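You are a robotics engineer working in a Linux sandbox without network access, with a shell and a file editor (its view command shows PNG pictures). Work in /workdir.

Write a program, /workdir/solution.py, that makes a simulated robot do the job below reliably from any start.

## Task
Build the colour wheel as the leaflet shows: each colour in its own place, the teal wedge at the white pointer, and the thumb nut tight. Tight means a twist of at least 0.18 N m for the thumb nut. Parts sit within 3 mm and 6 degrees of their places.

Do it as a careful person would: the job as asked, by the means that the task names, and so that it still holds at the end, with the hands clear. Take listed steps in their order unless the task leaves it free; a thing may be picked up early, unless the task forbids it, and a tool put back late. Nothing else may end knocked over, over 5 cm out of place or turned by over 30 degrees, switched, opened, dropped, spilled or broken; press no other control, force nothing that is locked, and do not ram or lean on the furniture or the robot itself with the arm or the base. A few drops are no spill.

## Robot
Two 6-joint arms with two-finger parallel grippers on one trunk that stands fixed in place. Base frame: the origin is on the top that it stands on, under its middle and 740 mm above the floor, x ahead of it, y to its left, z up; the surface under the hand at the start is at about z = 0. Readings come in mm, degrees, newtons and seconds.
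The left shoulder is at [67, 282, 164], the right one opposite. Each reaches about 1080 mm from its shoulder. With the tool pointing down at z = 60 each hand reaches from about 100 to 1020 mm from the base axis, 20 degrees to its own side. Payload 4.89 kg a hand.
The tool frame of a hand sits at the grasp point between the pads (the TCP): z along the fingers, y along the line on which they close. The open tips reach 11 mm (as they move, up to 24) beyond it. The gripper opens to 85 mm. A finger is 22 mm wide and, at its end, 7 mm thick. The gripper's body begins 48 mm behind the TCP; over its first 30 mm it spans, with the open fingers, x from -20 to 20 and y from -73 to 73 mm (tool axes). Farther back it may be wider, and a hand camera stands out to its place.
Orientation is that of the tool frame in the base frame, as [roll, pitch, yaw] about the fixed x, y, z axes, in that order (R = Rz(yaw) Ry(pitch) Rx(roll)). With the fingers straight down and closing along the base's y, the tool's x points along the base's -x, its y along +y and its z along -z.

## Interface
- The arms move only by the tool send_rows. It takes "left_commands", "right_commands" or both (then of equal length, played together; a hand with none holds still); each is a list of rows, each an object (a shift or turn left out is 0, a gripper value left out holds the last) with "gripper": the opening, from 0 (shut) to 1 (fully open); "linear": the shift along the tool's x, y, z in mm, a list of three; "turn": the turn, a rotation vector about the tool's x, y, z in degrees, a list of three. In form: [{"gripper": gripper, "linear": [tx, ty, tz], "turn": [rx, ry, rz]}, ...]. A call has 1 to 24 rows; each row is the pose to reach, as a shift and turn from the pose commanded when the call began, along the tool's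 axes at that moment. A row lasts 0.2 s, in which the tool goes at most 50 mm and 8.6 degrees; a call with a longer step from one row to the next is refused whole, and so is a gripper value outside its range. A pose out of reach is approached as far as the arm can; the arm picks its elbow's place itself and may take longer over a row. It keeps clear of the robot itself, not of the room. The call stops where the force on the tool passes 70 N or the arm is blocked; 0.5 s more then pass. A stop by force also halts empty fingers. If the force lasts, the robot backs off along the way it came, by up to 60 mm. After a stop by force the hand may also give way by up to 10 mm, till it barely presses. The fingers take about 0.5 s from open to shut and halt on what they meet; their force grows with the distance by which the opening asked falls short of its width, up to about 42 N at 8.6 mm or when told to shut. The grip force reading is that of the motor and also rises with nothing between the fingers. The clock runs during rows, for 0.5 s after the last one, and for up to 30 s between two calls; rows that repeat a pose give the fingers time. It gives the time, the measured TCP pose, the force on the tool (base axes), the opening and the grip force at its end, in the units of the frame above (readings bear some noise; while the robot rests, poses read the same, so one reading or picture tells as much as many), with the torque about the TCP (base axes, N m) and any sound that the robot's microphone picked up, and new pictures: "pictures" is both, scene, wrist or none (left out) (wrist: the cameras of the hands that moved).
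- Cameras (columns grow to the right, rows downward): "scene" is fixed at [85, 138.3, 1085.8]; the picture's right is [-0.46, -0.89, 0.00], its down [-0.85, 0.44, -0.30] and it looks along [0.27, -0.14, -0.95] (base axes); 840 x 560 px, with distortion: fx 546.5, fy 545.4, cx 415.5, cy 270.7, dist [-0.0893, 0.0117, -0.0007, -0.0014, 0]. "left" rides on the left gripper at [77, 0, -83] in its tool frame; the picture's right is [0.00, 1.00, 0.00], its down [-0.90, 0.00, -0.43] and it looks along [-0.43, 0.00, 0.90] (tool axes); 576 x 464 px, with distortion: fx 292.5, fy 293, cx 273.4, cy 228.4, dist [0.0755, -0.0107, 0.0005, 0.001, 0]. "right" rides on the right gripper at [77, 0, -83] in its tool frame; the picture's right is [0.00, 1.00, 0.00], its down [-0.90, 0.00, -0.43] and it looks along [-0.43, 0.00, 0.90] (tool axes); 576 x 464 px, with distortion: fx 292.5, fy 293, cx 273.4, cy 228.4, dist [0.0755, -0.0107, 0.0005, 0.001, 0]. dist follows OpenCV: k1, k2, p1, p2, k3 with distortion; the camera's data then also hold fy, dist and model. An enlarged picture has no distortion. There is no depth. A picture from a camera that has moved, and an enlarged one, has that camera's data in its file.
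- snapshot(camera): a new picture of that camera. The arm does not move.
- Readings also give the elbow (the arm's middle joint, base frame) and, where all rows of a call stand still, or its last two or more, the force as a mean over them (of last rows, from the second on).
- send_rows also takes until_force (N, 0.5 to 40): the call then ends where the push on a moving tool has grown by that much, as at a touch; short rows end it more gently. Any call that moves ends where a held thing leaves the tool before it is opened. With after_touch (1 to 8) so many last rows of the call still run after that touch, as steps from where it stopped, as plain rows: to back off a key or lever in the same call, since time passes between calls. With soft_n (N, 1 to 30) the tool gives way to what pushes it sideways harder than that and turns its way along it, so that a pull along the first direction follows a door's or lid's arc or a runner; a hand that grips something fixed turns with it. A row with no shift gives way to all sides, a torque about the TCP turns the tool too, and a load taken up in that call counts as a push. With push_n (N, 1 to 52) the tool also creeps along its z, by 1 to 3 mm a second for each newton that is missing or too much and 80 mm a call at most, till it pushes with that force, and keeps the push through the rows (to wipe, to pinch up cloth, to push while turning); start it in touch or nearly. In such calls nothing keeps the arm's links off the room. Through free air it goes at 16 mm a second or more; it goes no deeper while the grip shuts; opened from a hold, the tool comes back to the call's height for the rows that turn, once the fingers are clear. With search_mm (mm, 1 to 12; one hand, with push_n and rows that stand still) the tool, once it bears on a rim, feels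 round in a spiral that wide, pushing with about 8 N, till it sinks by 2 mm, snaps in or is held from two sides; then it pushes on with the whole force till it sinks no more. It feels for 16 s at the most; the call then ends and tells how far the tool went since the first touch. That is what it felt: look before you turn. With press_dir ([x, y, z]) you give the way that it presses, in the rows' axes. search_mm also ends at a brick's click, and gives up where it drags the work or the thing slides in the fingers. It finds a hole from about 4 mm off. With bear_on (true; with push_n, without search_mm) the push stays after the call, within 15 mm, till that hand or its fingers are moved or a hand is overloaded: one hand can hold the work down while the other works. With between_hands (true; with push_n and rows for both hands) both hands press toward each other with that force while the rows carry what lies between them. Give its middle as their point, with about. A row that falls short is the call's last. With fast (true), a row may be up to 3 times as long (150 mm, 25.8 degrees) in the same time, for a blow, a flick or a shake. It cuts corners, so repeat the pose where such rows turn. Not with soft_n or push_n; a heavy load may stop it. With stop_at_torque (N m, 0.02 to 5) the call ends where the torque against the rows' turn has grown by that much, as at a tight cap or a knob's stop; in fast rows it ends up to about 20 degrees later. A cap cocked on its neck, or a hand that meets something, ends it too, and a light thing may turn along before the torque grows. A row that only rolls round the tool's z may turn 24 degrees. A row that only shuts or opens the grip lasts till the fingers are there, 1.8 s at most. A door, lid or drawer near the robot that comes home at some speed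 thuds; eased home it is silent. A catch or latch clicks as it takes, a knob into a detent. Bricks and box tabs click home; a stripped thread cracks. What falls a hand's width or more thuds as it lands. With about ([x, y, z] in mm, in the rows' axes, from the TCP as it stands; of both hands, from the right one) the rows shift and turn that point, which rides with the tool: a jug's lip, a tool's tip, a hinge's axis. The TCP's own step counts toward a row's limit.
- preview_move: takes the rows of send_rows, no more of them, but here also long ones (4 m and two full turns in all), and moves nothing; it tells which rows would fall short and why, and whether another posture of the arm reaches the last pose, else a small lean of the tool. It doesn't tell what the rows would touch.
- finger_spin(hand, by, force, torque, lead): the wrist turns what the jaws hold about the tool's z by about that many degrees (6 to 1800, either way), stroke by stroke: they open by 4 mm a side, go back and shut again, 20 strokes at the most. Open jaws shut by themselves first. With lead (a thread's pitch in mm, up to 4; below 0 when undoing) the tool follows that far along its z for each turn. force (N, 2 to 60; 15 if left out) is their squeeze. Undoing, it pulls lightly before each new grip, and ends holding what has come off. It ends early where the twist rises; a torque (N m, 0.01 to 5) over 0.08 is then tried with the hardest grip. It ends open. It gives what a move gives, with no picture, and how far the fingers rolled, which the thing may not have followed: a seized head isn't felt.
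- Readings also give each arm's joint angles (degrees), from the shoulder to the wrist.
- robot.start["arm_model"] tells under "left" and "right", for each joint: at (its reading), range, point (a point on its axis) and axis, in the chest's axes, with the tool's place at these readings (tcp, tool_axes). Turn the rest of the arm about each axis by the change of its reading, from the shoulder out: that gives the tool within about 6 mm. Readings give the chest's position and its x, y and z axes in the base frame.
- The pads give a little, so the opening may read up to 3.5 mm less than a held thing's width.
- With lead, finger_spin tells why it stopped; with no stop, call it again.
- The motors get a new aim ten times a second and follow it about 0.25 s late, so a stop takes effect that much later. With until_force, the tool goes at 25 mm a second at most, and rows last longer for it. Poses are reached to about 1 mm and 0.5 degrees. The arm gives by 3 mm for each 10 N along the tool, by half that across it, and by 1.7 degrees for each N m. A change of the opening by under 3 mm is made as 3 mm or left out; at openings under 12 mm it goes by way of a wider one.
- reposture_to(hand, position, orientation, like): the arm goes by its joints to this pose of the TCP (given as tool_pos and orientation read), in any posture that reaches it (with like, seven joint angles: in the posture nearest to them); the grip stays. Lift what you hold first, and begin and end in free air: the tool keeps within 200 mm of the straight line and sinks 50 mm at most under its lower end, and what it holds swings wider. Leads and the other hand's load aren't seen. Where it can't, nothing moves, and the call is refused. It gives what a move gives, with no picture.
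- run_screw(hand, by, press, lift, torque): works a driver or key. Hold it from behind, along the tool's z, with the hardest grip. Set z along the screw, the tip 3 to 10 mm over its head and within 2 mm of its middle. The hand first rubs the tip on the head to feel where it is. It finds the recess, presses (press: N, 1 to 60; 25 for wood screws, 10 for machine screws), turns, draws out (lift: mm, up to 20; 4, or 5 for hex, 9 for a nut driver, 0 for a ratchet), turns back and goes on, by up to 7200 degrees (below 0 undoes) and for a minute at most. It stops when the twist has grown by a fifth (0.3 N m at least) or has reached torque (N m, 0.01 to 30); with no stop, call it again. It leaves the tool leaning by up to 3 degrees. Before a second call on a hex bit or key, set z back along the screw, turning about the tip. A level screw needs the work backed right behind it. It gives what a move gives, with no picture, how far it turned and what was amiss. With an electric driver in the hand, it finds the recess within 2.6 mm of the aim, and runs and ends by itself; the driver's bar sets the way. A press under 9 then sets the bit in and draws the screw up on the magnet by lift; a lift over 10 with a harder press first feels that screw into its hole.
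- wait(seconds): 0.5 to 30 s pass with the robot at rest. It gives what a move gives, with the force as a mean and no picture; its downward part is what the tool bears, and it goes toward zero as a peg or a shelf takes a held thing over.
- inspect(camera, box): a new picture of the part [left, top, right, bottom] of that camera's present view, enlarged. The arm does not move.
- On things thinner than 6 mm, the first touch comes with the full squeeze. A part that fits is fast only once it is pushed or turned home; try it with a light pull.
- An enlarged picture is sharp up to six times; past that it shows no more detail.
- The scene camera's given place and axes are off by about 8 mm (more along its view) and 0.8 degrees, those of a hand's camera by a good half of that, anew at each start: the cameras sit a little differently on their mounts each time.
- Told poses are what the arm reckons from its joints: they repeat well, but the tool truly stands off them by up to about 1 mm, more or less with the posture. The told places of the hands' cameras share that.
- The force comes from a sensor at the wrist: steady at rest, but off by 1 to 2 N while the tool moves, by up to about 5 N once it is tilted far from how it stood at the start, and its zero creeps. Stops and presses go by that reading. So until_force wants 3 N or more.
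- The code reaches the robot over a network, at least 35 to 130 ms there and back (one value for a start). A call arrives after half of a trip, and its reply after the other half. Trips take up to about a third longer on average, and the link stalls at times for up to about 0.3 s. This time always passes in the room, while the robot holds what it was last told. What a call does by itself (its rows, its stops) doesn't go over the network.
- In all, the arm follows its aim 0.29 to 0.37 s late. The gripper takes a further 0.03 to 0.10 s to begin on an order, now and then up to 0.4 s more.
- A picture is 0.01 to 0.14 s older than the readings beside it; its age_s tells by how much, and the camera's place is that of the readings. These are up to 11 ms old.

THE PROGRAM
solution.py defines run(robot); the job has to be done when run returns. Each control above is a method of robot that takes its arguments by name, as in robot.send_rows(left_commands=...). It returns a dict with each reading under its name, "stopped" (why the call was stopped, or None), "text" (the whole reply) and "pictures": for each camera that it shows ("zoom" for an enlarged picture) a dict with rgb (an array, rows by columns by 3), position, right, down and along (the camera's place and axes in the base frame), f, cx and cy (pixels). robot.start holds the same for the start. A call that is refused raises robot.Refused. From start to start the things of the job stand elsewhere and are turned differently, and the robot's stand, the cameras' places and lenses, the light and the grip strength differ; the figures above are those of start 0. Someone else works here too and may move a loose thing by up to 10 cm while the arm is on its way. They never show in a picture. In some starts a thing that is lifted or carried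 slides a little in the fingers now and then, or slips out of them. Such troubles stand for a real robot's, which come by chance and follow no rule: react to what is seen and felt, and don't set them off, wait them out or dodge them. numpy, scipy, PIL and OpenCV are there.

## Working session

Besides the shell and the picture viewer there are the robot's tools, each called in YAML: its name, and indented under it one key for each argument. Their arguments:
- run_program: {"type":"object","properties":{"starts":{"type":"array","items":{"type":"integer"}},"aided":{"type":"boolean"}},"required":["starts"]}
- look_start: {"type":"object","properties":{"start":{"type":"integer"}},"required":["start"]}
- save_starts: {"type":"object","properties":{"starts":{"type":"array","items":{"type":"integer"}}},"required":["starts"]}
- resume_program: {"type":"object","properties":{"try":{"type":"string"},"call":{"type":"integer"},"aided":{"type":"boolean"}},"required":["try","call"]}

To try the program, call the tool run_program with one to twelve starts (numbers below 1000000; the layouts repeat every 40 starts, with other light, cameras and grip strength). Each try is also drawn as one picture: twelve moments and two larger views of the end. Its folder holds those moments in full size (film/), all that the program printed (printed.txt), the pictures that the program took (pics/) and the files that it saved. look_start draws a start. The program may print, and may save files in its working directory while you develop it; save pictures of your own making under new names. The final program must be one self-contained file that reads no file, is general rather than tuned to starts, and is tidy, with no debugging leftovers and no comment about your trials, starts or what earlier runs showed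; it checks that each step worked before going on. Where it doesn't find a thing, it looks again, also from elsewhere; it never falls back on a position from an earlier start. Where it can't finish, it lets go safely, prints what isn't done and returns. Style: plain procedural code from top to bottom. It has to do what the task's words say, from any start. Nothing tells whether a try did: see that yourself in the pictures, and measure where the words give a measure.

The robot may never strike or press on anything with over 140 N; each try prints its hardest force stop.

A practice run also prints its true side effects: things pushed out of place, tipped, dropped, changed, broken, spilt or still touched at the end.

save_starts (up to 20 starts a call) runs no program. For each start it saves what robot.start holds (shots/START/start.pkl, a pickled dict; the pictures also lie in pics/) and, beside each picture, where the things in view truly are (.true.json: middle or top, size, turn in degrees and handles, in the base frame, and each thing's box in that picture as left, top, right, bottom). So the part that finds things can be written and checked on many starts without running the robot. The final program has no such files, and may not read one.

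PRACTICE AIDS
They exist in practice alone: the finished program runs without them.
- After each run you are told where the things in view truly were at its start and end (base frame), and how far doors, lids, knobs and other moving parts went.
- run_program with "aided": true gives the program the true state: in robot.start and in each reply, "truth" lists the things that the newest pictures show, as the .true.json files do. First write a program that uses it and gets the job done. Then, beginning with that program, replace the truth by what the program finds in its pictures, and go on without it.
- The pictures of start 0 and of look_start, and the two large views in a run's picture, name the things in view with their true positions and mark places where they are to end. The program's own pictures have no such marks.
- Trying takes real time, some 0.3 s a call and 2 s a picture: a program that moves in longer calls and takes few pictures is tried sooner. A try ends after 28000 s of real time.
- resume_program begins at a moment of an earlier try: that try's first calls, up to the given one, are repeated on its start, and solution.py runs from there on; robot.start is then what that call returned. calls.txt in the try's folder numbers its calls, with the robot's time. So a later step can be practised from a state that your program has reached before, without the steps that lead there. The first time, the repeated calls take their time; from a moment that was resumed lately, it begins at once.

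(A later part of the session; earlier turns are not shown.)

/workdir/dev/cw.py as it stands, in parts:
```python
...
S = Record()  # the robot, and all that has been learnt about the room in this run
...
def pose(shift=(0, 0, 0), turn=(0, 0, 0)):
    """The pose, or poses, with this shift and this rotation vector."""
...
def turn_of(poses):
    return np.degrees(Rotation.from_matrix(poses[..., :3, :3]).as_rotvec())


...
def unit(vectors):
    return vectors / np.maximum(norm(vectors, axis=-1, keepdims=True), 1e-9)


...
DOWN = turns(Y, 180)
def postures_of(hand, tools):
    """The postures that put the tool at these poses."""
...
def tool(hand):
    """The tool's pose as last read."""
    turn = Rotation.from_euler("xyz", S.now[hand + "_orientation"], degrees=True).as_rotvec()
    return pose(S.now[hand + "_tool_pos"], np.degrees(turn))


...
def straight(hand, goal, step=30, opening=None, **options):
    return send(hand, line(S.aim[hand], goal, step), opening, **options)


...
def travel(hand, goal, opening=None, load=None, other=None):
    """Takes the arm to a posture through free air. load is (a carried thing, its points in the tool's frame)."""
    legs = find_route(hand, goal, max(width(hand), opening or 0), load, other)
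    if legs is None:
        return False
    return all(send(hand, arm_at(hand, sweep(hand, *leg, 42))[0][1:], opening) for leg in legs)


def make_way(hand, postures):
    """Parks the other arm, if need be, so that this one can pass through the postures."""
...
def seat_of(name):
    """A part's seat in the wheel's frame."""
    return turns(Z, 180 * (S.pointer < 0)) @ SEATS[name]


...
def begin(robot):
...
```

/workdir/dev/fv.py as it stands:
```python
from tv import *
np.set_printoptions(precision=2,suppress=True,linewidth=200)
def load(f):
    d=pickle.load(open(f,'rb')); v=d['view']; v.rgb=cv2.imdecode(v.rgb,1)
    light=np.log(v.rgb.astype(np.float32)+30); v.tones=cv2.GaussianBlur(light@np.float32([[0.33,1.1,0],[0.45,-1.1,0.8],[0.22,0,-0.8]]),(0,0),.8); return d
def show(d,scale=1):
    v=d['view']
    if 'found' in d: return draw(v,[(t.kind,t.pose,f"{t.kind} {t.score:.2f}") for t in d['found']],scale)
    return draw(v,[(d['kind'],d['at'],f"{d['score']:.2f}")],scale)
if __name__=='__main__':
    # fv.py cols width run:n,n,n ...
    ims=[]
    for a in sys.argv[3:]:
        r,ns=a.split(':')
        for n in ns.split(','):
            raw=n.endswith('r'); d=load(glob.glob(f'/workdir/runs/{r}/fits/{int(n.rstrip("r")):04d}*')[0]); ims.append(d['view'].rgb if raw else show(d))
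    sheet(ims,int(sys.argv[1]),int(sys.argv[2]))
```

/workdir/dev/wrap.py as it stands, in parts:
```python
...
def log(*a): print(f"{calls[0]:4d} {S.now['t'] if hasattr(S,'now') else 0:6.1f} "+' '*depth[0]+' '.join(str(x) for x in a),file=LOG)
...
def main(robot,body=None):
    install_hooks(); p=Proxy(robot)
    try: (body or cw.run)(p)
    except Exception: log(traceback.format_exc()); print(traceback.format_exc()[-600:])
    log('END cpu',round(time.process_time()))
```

```bash
cd /workdir/dev; export OMP_NUM_THREADS=1 OPENBLAS_NUM_THREADS=1; cat > an1.py <<'E'
from fv import *
S.pointer=1
def seq(run,name,lim=14):
    fs=sorted(glob.glob(f'/workdir/runs/{run}/fits/*')); n=0; part=None
    for f in fs:
        d=pickle.load(open(f,'rb'))
        if d['name']!=name: continue
        if 'see_held' in f: part=d
        elif 'see_wheel' in f and part is not None:
            seat=d['at']@seat_of(name); e=inv(seat)@part['at']; T=part['view'].tool; x=(inv(seat)@T)[:3,0]; x=unit(x*(1,1,0)); y=np.cross(Z,x)
            print(f[-18:-14],d['call'],'seat xyz',e[:3,3].round(2),'toward cam/side',np.round([e[:3,3]@x,e[:3,3]@y],2),'turn',turn_of(e).round(1),'tool',T[:3,3].round(1),'s',round(part['score'],2)); part=None; n+=1
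            if n>=lim: break
        elif 'pick' in f: print('pick'); part=None
for a in sys.argv[1:]:
    r,n=a.split(':'); print(a); seq(r,[k for k in KIT if k.startswith(n)][0],12)
E
python3 an1.py 012_start0:brown 012_start34:grey 012_start13:black 012_start10:washer 012_start2:washer
```

```text
012_start0:brown
pick
0205 855 seat xyz [-0.97  0.74 43.89] toward cam/side [-0.47  1.12] turn [0.2 0.2 0.4] tool [375.4 103.9 120. ] s 0.66
0207 860 seat xyz [ 0.85 -0.3  19.85] toward cam/side [ 0.59 -0.68] turn [ 1.  -0.  -0.1] tool [377.  105.1  96. ] s 0.56
0209 865 seat xyz [ 1.37 -0.19  9.84] toward cam/side [ 1.09 -0.84] turn [-0.8 -0.   0.2] tool [376.3 106.2  86.4] s 0.67
0211 873 seat xyz [1.64 0.04 6.45] toward cam/side [ 1.44 -0.77] turn [ 0.3 -1.2  0. ] tool [376.7 105.4  82.6] s 0.72
0213 882 seat xyz [0.84 0.18 5.63] toward cam/side [ 0.82 -0.26] turn [ 0.5 -0.9 -0. ] tool [376.4 105.5  82. ] s 0.69
0215 891 seat xyz [1.03 0.68 6.14] toward cam/side [1.23 0.08] turn [ 0.6 -0.5  0.1] tool [376.1 106.4  82.4] s 0.66
pick
0220 924 seat xyz [-1.01 -1.39 44.58] toward cam/side [-1.33 -1.09] turn [ 0.4 -0.4  0.2] tool [378.  103.9 121.5] s 0.58
0222 929 seat xyz [ 1.09 -0.41 19.18] toward cam/side [ 0.95 -0.68] turn [-0.5  0.   0.2] tool [377.1 106.8  96. ] s 0.61
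0224 934 seat xyz [ 1.23 -0.12 10.53] toward cam/side [ 1.17 -0.42] turn [ 0.   0.  -0.3] tool [377.  106.9  87.3] s 0.55
0226 942 seat xyz [0.38 0.26 5.6 ] toward cam/side [0.43 0.15] turn [ 0.3 -0.4  0.2] tool [376.7 106.   82.2] s 0.63
0228 951 seat xyz [ 1.29 -0.48  6.58] toward cam/side [ 1.13 -0.78] turn [ 0.1 -0.3 -0.1] tool [377.6 106.9  83.2] s 0.55
0230 960 seat xyz [1.78 0.06 6.78] toward cam/side [ 1.74 -0.38] turn [ 0.3 -0.8 -0.1] tool [377.3 107.6  83.3] s 0.54
012_start34:grey
pick
0196 806 seat xyz [-0.44 -0.51 45.11] toward cam/side [-0.66  0.12] turn [ 0.2  1.5 91.3] tool [ 398.9 -111.9  118.7] s 0.84
0198 811 seat xyz [ 0.47 -0.18 20.07] toward cam/side [ 0.09 -0.5 ] turn [-0.2  0.3 90.5] tool [ 399.2 -112.1   93.4] s 0.84
0200 816 seat xyz [ 0.82 -1.16 10.49] toward cam/side [-0.56 -1.31] turn [-0.4  0.  90.4] tool [ 399.5 -113.4   83.4] s 0.84
0202 824 seat xyz [ 0.84 -1.18  7.88] toward cam/side [-0.54 -1.35] turn [ 0.6 -0.2 90.2] tool [ 399.9 -113.4   80.8] s 0.86
0204 833 seat xyz [ 0.71 -0.69  7.03] toward cam/side [-0.2  -0.97] turn [-0.2 -0.  90.4] tool [ 399.5 -112.7   79.9] s 0.85
0206 842 seat xyz [ 1.41 -0.47  7.72] toward cam/side [ 0.37 -1.44] turn [-0.2 -0.2 90.3] tool [ 399.9 -112.3   80.8] s 0.85
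pick
0211 871 seat xyz [ 0.32  0.18 43.29] toward cam/side [ 0.32 -0.19] turn [   2.     0.6 -105.2] tool [ 401.3 -108.4  112.8] s 0.78
0213 876 seat xyz [ 1.22 -0.94 19.49] toward cam/side [-0.21 -1.53] turn [   1.4   -0.1 -105.7] tool [ 402.4 -108.8   88.7] s 0.78
0215 881 seat xyz [ 0.56 -0.51 10.7 ] toward cam/side [-0.17 -0.74] turn [   0.3    0.  -105.9] tool [ 402.7 -107.9   79.8] s 0.8
0217 889 seat xyz [ 0.49 -1.92  6.11] toward cam/side [-1.46 -1.35] turn [   0.     0.1 -104.9] tool [ 403.1 -109.2   76. ] s 0.8
0219 898 seat xyz [ 0.72 -0.81  6.78] toward cam/side [-0.37 -1.02] turn [   0.7    0.1 -105.2] tool [ 403.  -108.2   76. ] s 0.81
0221 907 seat xyz [1.07 0.06 7.26] toward cam/side [ 0.56 -0.92] turn [   0.6    0.5 -105.4] tool [ 403.6 -107.2   76.2] s 0.82
012_start13:black
pick
0263 1068 seat xyz [ 0.69  1.3  46.25] toward cam/side [-1.44  0.33] turn [-0.9  3.6 60.3] tool [209.4 290.6 115.4] s 0.8
0265 1073 seat xyz [ 0.03 -0.37 19.31] toward cam/side [0.35 0.13] turn [-0.2  0.  59.6] tool [207.2 287.5  87.9] s 0.81
0267 1078 seat xyz [-0.42 -0.91 10.28] toward cam/side [ 0.98 -0.18] turn [-0.   0.2 60. ] tool [206.8 286.8  79. ] s 0.78
0269 1086 seat xyz [ 0.06 -0.29  7.99] toward cam/side [0.27 0.13] turn [-0.1  0.2 60. ] tool [207.2 287.6  76.6] s 0.79
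0271 1095 seat xyz [ 0.22 -0.91  7.99] toward cam/side [0.82 0.44] turn [-0.1 -0.7 60. ] tool [206.7 286.6  76.7] s 0.84
0273 1104 seat xyz [-0.1  -1.1   7.87] toward cam/side [1.09 0.17] turn [-0.2 -0.  60.2] tool [206.8 286.6  76.6] s 0.81
pick
0278 1133 seat xyz [-0.01  0.99 44.07] toward cam/side [-0.99 -0.01] turn [  -1.5   -1.5 -105.8] tool [209.4 290.5 114.8] s 0.78
0280 1138 seat xyz [-0.48 -1.49 20.16] toward cam/side [ 1.48 -0.5 ] turn [  -0.    -0.9 -105.8] tool [208.4 287.3  90.3] s 0.8
0282 1143 seat xyz [ 0.08 -0.42 10.81] toward cam/side [0.42 0.07] turn [   0.1    0.  -104.9] tool [209.3 287.9  81. ] s 0.79
0284 1151 seat xyz [-0.25 -0.45  7.58] toward cam/side [ 0.44 -0.27] turn [   0.2   -0.1 -105.2] tool [209.  287.1  78. ] s 0.79
0286 1160 seat xyz [-0.15 -0.31  7.54] toward cam/side [ 0.3  -0.16] turn [   0.3   -0.2 -105.2] tool [209.  287.2  78. ] s 0.81
0288 1169 seat xyz [ 0.18 -1.58  7.54] toward cam/side [1.58 0.14] turn [  -0.1    0.1 -105.3] tool [209.6 286.2  78.2] s 0.8
012_start10:washer
pick
0276 1108 seat xyz [-0.46  0.64 46.4 ] toward cam/side [-0.78  0.12] turn [  0.   -3.7 119.9] tool [355.7 238.1 138.3] s 0.88
0278 1113 seat xyz [ 1.23 -1.   28.16] toward cam/side [1.58 0.16] turn [ -0.1  -0.1 119.9] tool [358.  237.7 120.4] s 0.89
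0280 1118 seat xyz [-0.23 -1.11 18.51] toward cam/side [ 0.62 -0.95] turn [ -0.   -0.1 119.9] tool [356.7 237.5 111. ] s 0.89
0282 1126 seat xyz [ 1.27 -0.73 14.84] toward cam/side [1.41 0.38] turn [ -0.   -0.1 119.9] tool [358.3 237.8 107.4] s 0.81
0284 1135 seat xyz [ 0.69 -1.52 14.81] toward cam/side [ 1.57 -0.58] turn [  0.1  -0.  119.9] tool [357.6 237.2 107.2] s 0.86
0286 1144 seat xyz [-0.22 -0.75 14.3 ] toward cam/side [ 0.37 -0.69] turn [  0.3   0.5 120.4] tool [356.9 237.8 106.7] s 0.84
012_start2:washer
pick
pick
0208 814 seat xyz [-1.9   0.14 44.04] toward cam/side [-0.64 -1.8 ] turn [ -0.2  -0.1 105.4] tool [352.7  37.9 135.6] s 0.87
0210 819 seat xyz [-0.16 -1.08 28.05] toward cam/side [ 1.   -0.43] turn [ -0.4  -0.  104.9] tool [354.2  36.6 119.6] s 0.86
0212 824 seat xyz [-1.49 -0.6  19.02] toward cam/side [ 0.19 -1.59] turn [  0.1   0.4 105.3] tool [353.1  37.2 110.4] s 0.8
```

```bash
cat > /workdir/solution.py <<'E'
import os,sys
os.environ.setdefault('OMP_NUM_THREADS','1'); os.environ.setdefault('OPENBLAS_NUM_THREADS','1')
sys.path.insert(0,'/workdir/dev')
import wrap, cw
from wrap import *
def body(robot):
    cw.begin(robot); S.wheel=Record(kind='wheel',pose=pose((355,40,0))); h='right'
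    cw.make_way(h,[postures_of(h,pose((400,0,150))@DOWN)]); cw.travel(h,postures_of(h,pose((400,0,150))@DOWN),30)
    def err(): e=tool(h)[:3,3]-S.aim[h][:3,3]; return f"{e.round(1)}{turn_of(tool(h)@inv(S.aim[h])).round(2)}"
    def mv(d,step=30,waits=1,**k):
        straight(h,pose(d)@S.aim[h],step,**k); o=[err()]
        for w in range(waits): S.now=robot.wait(seconds=.5); o.append(err())
        log(d,step,k,*o)
    log(err())
    for d in (0,0,-20),(0,0,-10),(0,0,10),(0,0,-10): mv(d,4,3)
    for d in [(.3,0,0)]*5+[(-.3,0,0)]*5+[(0,.3,0)]*4+[(0,-.3,0)]*4+[(0,0,-1)]*8+[(0,0,0)]*3: mv(d)
    for d in (0,0,12),(0,0,-12),(0,0,12),(0,0,-12): mv(d,1,1,until_force=5)
    for d in (3,0,0),(-3,0,0),(0,3,0),(0,-3,0): mv(d,1,1)
def run(robot): wrap.main(robot,body)
E
```

```text
(no output)
```

run_program:
  starts: [0,1]

```text
start 0: the program ran to its end; ended at 114 s after 91 calls; force stops 0; side effects: none; picture: runs/013_start0/film.png
truly, at the start (base frame, mm): teal wedge middle [167.0, -248.0, 16.0], turned -100.0 degrees; navy wedge middle [226.0, 247.0, 28.0], turned 128.0 degrees; plum wedge middle [358.0, -244.0, 28.0], turned -110.0 degrees; pink wedge middle [362.0, 230.0, 28.0], turned 90.0 degrees; red wedge middle [185.0, -154.0, 21.0], turned -174.0 degrees; coral wedge middle [458.0, 230.0, 28.0], turned -90.0 degrees; mustard wedge middle [358.0, -151.0, 28.0], turned -65.0 degrees; cream wedge middle [212.0, 347.0, 28.0], turned 95.0 degrees; brown wedge middle [462.0, -150.0, 28.0], turned 90.0 degrees; sage wedge middle [358.0, 325.0, 28.0], turned -80.0 degrees; white sample disc middle [316.0, 480.0, 18.0], turned 171.0 degrees; grey sample disc middle [194.0, 438.0, 18.0], turned -33.0 degrees; black sample disc middle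 [445.0, 420.0, 23.0], turned -90.0 degrees; gold sample disc middle [460.0, 325.0, 23.0], turned -90.0 degrees; hub plate middle [465.0, -260.0, 21.0], turned -90.0 degrees; steel washer middle [330.0, -345.0, 22.0], turned -90.0 degrees
truly, at the end (base frame, mm): teal wedge middle [167.0, -248.0, 16.0], turned -100.0 degrees; navy wedge middle [226.0, 247.0, 28.0], turned 128.0 degrees; plum wedge middle [358.0, -244.0, 28.0], turned -110.0 degrees; pink wedge middle [362.0, 230.0, 28.0], turned 90.0 degrees; red wedge middle [185.0, -154.0, 21.0], turned -174.0 degrees; coral wedge middle [458.0, 230.0, 28.0], turned -90.0 degrees; mustard wedge middle [358.0, -151.0, 28.0], turned -65.0 degrees; cream wedge middle [212.0, 347.0, 28.0], turned 95.0 degrees; brown wedge middle [462.0, -150.0, 28.0], turned 90.0 degrees; sage wedge middle [358.0, 325.0, 28.0], turned -80.0 degrees; white sample disc middle [316.0, 480.0, 18.0], turned 171.0 degrees; grey sample disc middle [194.0, 438.0, 18.0], turned -33.0 degrees; black sample disc middle [445.0, 420.0, 23.0], turned -90.0 degrees; gold sample disc middle [460.0, 325.0, 23.0], turned -90.0 degrees; hub plate middle [465.0, -260.0, 21.0], turned -90.0 degrees; steel washer middle [330.0, -345.0, 22.0], turned -90.0 degrees

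start 1: the program ran to its end; ended at 106 s after 91 calls; force stops 0; side effects: none; picture: runs/013_start1/film.png
truly, at the start (base frame, mm): teal wedge middle [222.0, -265.0, 28.0], turned -25.0 degrees; navy wedge middle [169.0, 197.0, 16.0], turned -87.0 degrees; plum wedge middle [358.0, -244.0, 28.0], turned -110.0 degrees; pink wedge middle [362.0, 230.0, 28.0], turned 90.0 degrees; red wedge middle [181.0, -148.0, 22.0], turned 86.0 degrees; coral wedge middle [458.0, 230.0, 28.0], turned -90.0 degrees; mustard wedge middle [358.0, -151.0, 28.0], turned -65.0 degrees; cream wedge middle [165.0, 307.0, 16.0], turned -108.0 degrees; brown wedge middle [462.0, -150.0, 28.0], turned 90.0 degrees; sage wedge middle [272.0, 331.0, 28.0], turned 7.0 degrees; white sample disc middle [355.0, 420.0, 23.0], turned -90.0 degrees; grey sample disc middle [290.0, 460.0, 23.0], turned 168.0 degrees; black sample disc middle [445.0, 420.0, 23.0], turned -90.0 degrees; gold sample disc middle [460.0, 325.0, 23.0], turned -90.0 degrees; hub plate middle [465.0, -260.0, 21.0], turned -90.0 degrees; steel washer middle [330.0, -345.0, 22.0], turned -90.0 degrees
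truly, at the end (base frame, mm): teal wedge middle [222.0, -265.0, 28.0], turned -25.0 degrees; navy wedge middle [169.0, 197.0, 16.0], turned -87.0 degrees; plum wedge middle [358.0, -244.0, 28.0], turned -110.0 degrees; pink wedge middle [362.0, 230.0, 28.0], turned 90.0 degrees; red wedge middle [181.0, -148.0, 22.0], turned 86.0 degrees; coral wedge middle [458.0, 230.0, 28.0], turned -90.0 degrees; mustard wedge middle [358.0, -151.0, 28.0], turned -65.0 degrees; cream wedge middle [165.0, 307.0, 16.0], turned -108.0 degrees; brown wedge middle [462.0, -150.0, 28.0], turned 90.0 degrees; sage wedge middle [272.0, 331.0, 28.0], turned 7.0 degrees; white sample disc middle [355.0, 420.0, 23.0], turned -90.0 degrees; grey sample disc middle [290.0, 460.0, 23.0], turned 168.0 degrees; black sample disc middle [445.0, 420.0, 23.0], turned -90.0 degrees; gold sample disc middle [460.0, 325.0, 23.0], turned -90.0 degrees; hub plate middle [465.0, -260.0, 21.0], turned -90.0 degrees; steel washer middle [330.0, -345.0, 22.0], turned -90.0 degrees
```

```bash
cd /workdir/runs; cut -c12-200 013_start0/log.txt | sed 's/  */ /g'; echo; cut -c12-200 013_start1/log.txt | sed 's/  */ /g' | sed -n '2,12p;24,42p'
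```

```text
 [ 0.1 -0.3 0.5][-0. -0.1 -0. ]
 (0, 0, -20) 4 {} [-0.3 -0.1 0. ][-0. 0. -0.] [-0.3 -0.1 0.1][-0. 0. -0.] [-0.3 -0.1 0.1][-0. 0. -0.] [-0.3 -0.1 0.1][-0. 0. -0.]
 (0, 0, -10) 4 {} [-0.1 -0. 0.5][-0. 0. -0.] [-0.1 -0. 0.5][-0. 0. -0.] [-0.1 -0. 0.5][-0. 0. -0.] [-0.1 -0. 0.5][-0. 0. -0.]
 (0, 0, 10) 4 {} [-0.2 0.2 -0.3][-0. 0. -0.] [-0.2 0.2 -0.3][-0. 0. -0.] [-0.2 0.2 -0.3][-0. 0. -0.] [-0.2 0.2 -0.3][-0. 0. -0.]
 (0, 0, -10) 4 {} [-0.1 0.1 0.3][-0. 0. -0.] [-0.1 0.1 0.3][-0. 0. -0.] [-0.1 0. 0.3][-0. 0. -0.] [-0.1 0.1 0.3][-0. 0. -0.]
 (0.3, 0, 0) 30 {} [-0.4 0. 0.3][-0. 0. -0.] [-0.4 0.1 0.3][-0. 0. -0.]
 (0.3, 0, 0) 30 {} [ 0.4 -0.5 0.5][-0. 0. -0.] [ 0.4 -0.5 0.5][-0. 0. -0.]
 (0.3, 0, 0) 30 {} [ 0.1 -0.5 0.4][-0. 0. -0.] [ 0.1 -0.5 0.4][-0. 0. -0.]
 (0.3, 0, 0) 30 {} [-0.2 -0.5 0.5][-0. 0. -0.] [-0.2 -0.5 0.5][-0. 0. -0.]
 (0.3, 0, 0) 30 {} [-0.1 0.4 0.4][-0. 0. -0.] [0.7 0. 0.2][-0. 0. -0.]
 (-0.3, 0, 0) 30 {} [0.9 0. 0.2][-0. 0. -0.] [0.9 0. 0.2][-0. 0. -0.]
 (-0.3, 0, 0) 30 {} [-0.2 -0.4 0.2][-0. 0. -0.] [-0.2 -0.4 0.2][-0. 0. -0.]
 (-0.3, 0, 0) 30 {} [ 0.1 -0.3 0.2][-0. 0. -0.] [ 0.1 -0.4 0.2][-0. 0. -0.]
 (-0.3, 0, 0) 30 {} [ 0.4 -0.3 0.2][-0. 0. -0.] [ 0.4 -0.4 0.2][-0. 0. -0.]
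 (-0.3, 0, 0) 30 {} [-0. 0.1 0. ][-0. 0. -0.] [0.1 0.1 0. ][-0. 0. -0.]
 (0, 0.3, 0) 30 {} [ 0.1 -0.2 0. ][-0. 0. -0.] [ 0.1 -0.2 0. ][-0. 0. -0.]
 (0, 0.3, 0) 30 {} [ 0.1 -0.5 0. ][-0. 0. -0.] [ 0.1 -0.5 0. ][-0. 0. -0.]
 (0, 0.3, 0) 30 {} [0.8 0.1 0. ][-0. 0. -0.] [0.8 0.1 0. ][-0. 0. -0.]
 (0, 0.3, 0) 30 {} [ 0.8 -0.2 0. ][-0. 0. -0.] [ 0.8 -0.2 0. ][-0. 0. -0.]
 (0, -0.3, 0) 30 {} [0.8 0.1 0. ][-0. 0. -0.] [0.8 0.1 0. ][-0. 0. -0.]
 (0, -0.3, 0) 30 {} [0.8 0.4 0. ][-0. 0. -0.] [0.8 0.4 0. ][-0. 0. -0.]
 (0, -0.3, 0) 30 {} [ 0.2 -0.4 0.1][-0. 0. -0.] [ 0.2 -0.4 0.2][-0. 0. -0.]
 (0, -0.3, 0) 30 {} [ 0.2 -0.1 0.2][-0. 0. -0.] [ 0.2 -0.1 0.2][-0. 0. -0.]
 (0, 0, -1) 30 {} [ 0.2 -0.1 0.1][-0. 0. -0.] [ 0.2 -0.1 0. ][-0. 0. -0.]
 (0, 0, -1) 30 {} [ 0.2 -0.1 0. ][-0. 0. -0.] [ 0.2 -0.1 0. ][-0. 0. -0.]
 (0, 0, -1) 30 {} [ 0.2 -0.1 0. ][-0. 0. -0.] [ 0.2 -0.1 0. ][-0. 0. -0.]
 (0, 0, -1) 30 {} [ 0.3 0.1 -0.1][-0. 0. -0.] [ 0.3 0.1 -0.1][-0. 0. -0.]
 (0, 0, -1) 30 {} [0.1 0.1 0.1][-0. 0. -0.] [0.1 0.1 0.1][-0. 0. -0.]
 (0, 0, -1) 30 {} [ 0.1 0. -0.1][-0. 0. -0.] [ 0.1 0. -0.1][-0. 0. -0.]
 (0, 0, -1) 30 {} [0.3 0.1 0. ][-0. 0. -0.] [0.3 0.1 0. ][-0. 0. -0.]
 (0, 0, -1) 30 {} [0.2 0.1 0. ][-0. 0. -0.] [0.2 0.1 0. ][-0. 0. -0.]
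 (0, 0, 0) 30 {} [0.2 0.1 0. ][-0. 0. -0.] [0.1 0.1 0. ][-0. 0. -0.]
 (0, 0, 0) 30 {} [0.2 0.1 0. ][-0. 0. -0.] [0.2 0.1 0. ][-0. 0. -0.]
 (0, 0, 0) 30 {} [0.2 0.1 0. ][-0. 0. -0.] [0.2 0.1 0. ][-0. 0. -0.]
 (0, 0, 12) 1 {'until_force': 5} [ 0.2 -0.1 0.2][-0. 0. -0.] [0.2 0. 0.2][-0. 0. -0.]
 (0, 0, -12) 1 {'until_force': 5} [0.1 0.1 0.1][-0. 0. -0.] [0.1 0.1 0.1][-0. 0. -0.]
 (0, 0, 12) 1 {'until_force': 5} [0.3 0.2 0.1][-0. 0. -0.] [0.3 0.2 0.1][-0. 0. -0.]
 (0, 0, -12) 1 {'until_force': 5} [0.1 0. 0.1][-0. 0. -0.] [0.1 0. 0.2][-0. 0. -0.]
 (3, 0, 0) 1 {} [ 0.2 -0.1 0. ][-0. 0. -0.] [ 0.2 -0.1 0. ][-0. 0. -0.]
 (-3, 0, 0) 1 {} [ 0.5 0.2 -0.1][-0. 0. -0.] [ 0.5 0.2 -0.1][-0. 0. -0.]
 (0, 3, 0) 1 {} [-0.2 -0.3 -0.2][-0. 0. -0.] [-0.2 -0.4 -0.1][-0. 0. -0.]
 (0, -3, 0) 1 {} [ 0.5 0.2 -0.2][-0. 0. -0.] [ 0.5 0.2 -0.2][-0. 0. -0.]
 END cpu 1

 (0, 0, -20) 4 {} [-0.1 -0. -0.2][ 0. -0.1 0.1] [-0.1 -0. 0. ][ 0. -0.1 0.1] [-0.1 -0. 0. ][ 0. -0.1 0.1] [-0.1 -0. 0. ][ 0. -0.1 0.1]
 (0, 0, -10) 4 {} [0.1 0.1 0.4][ 0. -0.1 0.1] [0.1 0.1 0.5][ 0. -0.1 0.1] [0.1 0.1 0.4][ 0. -0.1 0.1] [0.1 0.1 0.4][ 0. -0.1 0.1]
 (0, 0, 10) 4 {} [-0.2 -0.1 0.1][ 0. -0.1 0.1] [-0.2 -0.1 0. ][ 0. -0.1 0.1] [-0.2 -0.1 0. ][ 0. -0.1 0.1] [-0.2 -0.1 0. ][ 0. -0.1 0.1]
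 (0, 0, -10) 4 {} [-0.1 0.1 0. ][ 0. -0.1 0.1] [-0.1 0.1 0. ][ 0. -0.1 0.1] [-0.1 0.1 0. ][ 0. -0.1 0.1] [-0.1 0.1 0. ][ 0. -0.1 0.1]
 (0.3, 0, 0) 30 {} [-0.4 0.1 0. ][ 0. -0.1 0.1] [-0.4 0.1 0. ][ 0. -0.1 0.1]
 (0.3, 0, 0) 30 {} [-0.7 0.1 0. ][ 0. -0.1 0.1] [-0.7 0.1 0. ][ 0. -0.1 0.1]
 (0.3, 0, 0) 30 {} [-0. 0. 0.1][ 0. -0.1 0.1] [-0. 0. 0.1][ 0. -0.1 0.1]
 (0.3, 0, 0) 30 {} [-0.3 0. 0.1][ 0. -0.1 0.1] [-0.3 0. 0.1][ 0. -0.1 0.1]
 (0.3, 0, 0) 30 {} [-0.6 0. 0.1][ 0. -0.1 0.1] [-0.6 0. 0.1][ 0. -0.1 0.1]
 (-0.3, 0, 0) 30 {} [-0.3 0. 0.1][ 0. -0.1 0.1] [-0.3 0. 0.1][ 0. -0.1 0.1]
 (-0.3, 0, 0) 30 {} [-0. 0. 0.1][ 0. -0.1 0.1] [-0. 0. 0.1][ 0. -0.1 0.1]
 (0, 0, -1) 30 {} [-0. 0.2 -0.1][ 0. -0.1 0.1] [-0. 0.2 -0.1][ 0. -0.1 0.1]
 (0, 0, -1) 30 {} [-0.2 0.3 -0.2][ 0. -0.1 0.1] [-0.1 0.3 -0.2][ 0. -0.1 0.1]
 (0, 0, -1) 30 {} [-0.2 0.4 -0.1][ 0. -0.1 0.1] [-0.1 0.4 -0.1][ 0. -0.1 0.1]
 (0, 0, -1) 30 {} [ 0.1 0.3 -0.3][ 0. -0.1 0.1] [ 0.1 0.3 -0.3][ 0. -0.1 0.1]
 (0, 0, -1) 30 {} [-0.1 0.3 -0.1][ 0. -0.1 0.1] [-0.1 0.3 -0.1][ 0. -0.1 0.1]
 (0, 0, -1) 30 {} [-0.1 0.1 -0.2][ 0. -0.1 0.1] [-0.1 0.1 -0.1][ 0. -0.1 0.1]
 (0, 0, -1) 30 {} [-0.2 0.3 -0.2][ 0. -0.1 0.1] [-0.2 0.3 -0.1][ 0. -0.1 0.1]
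 (0, 0, -1) 30 {} [-0.1 0.2 -0.1][ 0. -0.1 0.1] [-0.1 0.2 -0.1][ 0. -0.1 0.1]
 (0, 0, 0) 30 {} [-0.1 0.2 -0.1][ 0. -0.1 0.1] [-0.1 0.2 -0.1][ 0. -0.1 0.1]
 (0, 0, 0) 30 {} [-0.1 0.2 -0.1][ 0. -0.1 0.1] [-0.1 0.2 -0.1][ 0. -0.1 0.1]
 (0, 0, 0) 30 {} [-0.1 0.2 -0.1][ 0. -0.1 0.1] [-0.1 0.2 -0.1][ 0. -0.1 0.1]
 (0, 0, 12) 1 {'until_force': 5} [-0.3 0.1 0.4][ 0. -0.1 0.1] [-0.2 0.1 0.4][ 0. -0.1 0.1]
 (0, 0, -12) 1 {'until_force': 5} [-0.2 0.3 0.2][ 0. -0.1 0.1] [-0.2 0.2 0.3][ 0. -0.1 0.1]
 (0, 0, 12) 1 {'until_force': 5} [-0.2 0.2 0.1][ 0. -0.1 0.1] [-0.2 0.2 0.1][ 0. -0.1 0.1]
 (0, 0, -12) 1 {'until_force': 5} [-0.4 0. 0.2][ 0. -0.1 0.1] [-0.5 0. 0.3][ 0. -0.1 0.1]
 (3, 0, 0) 1 {} [-0.1 -0.1 -0.1][ 0. -0.1 0.1] [-0.1 -0.1 -0.1][ 0. -0.1 0.1]
 (-3, 0, 0) 1 {} [-0.3 -0.3 -0.1][ 0. -0.1 0.1] [-0.2 -0.3 -0.2][ 0. -0.1 0.1]
 (0, 3, 0) 1 {} [-0. -0.4 -0.3][ 0. -0.1 0.1] [-0. -0.4 -0.2][ 0. -0.1 0.1]
 (0, -3, 0) 1 {} [-0.2 -0.1 -0.1][ 0.1 -0.1 0.1] [-0.2 -0.2 -0.2][ 0. -0.1 0.1]
```

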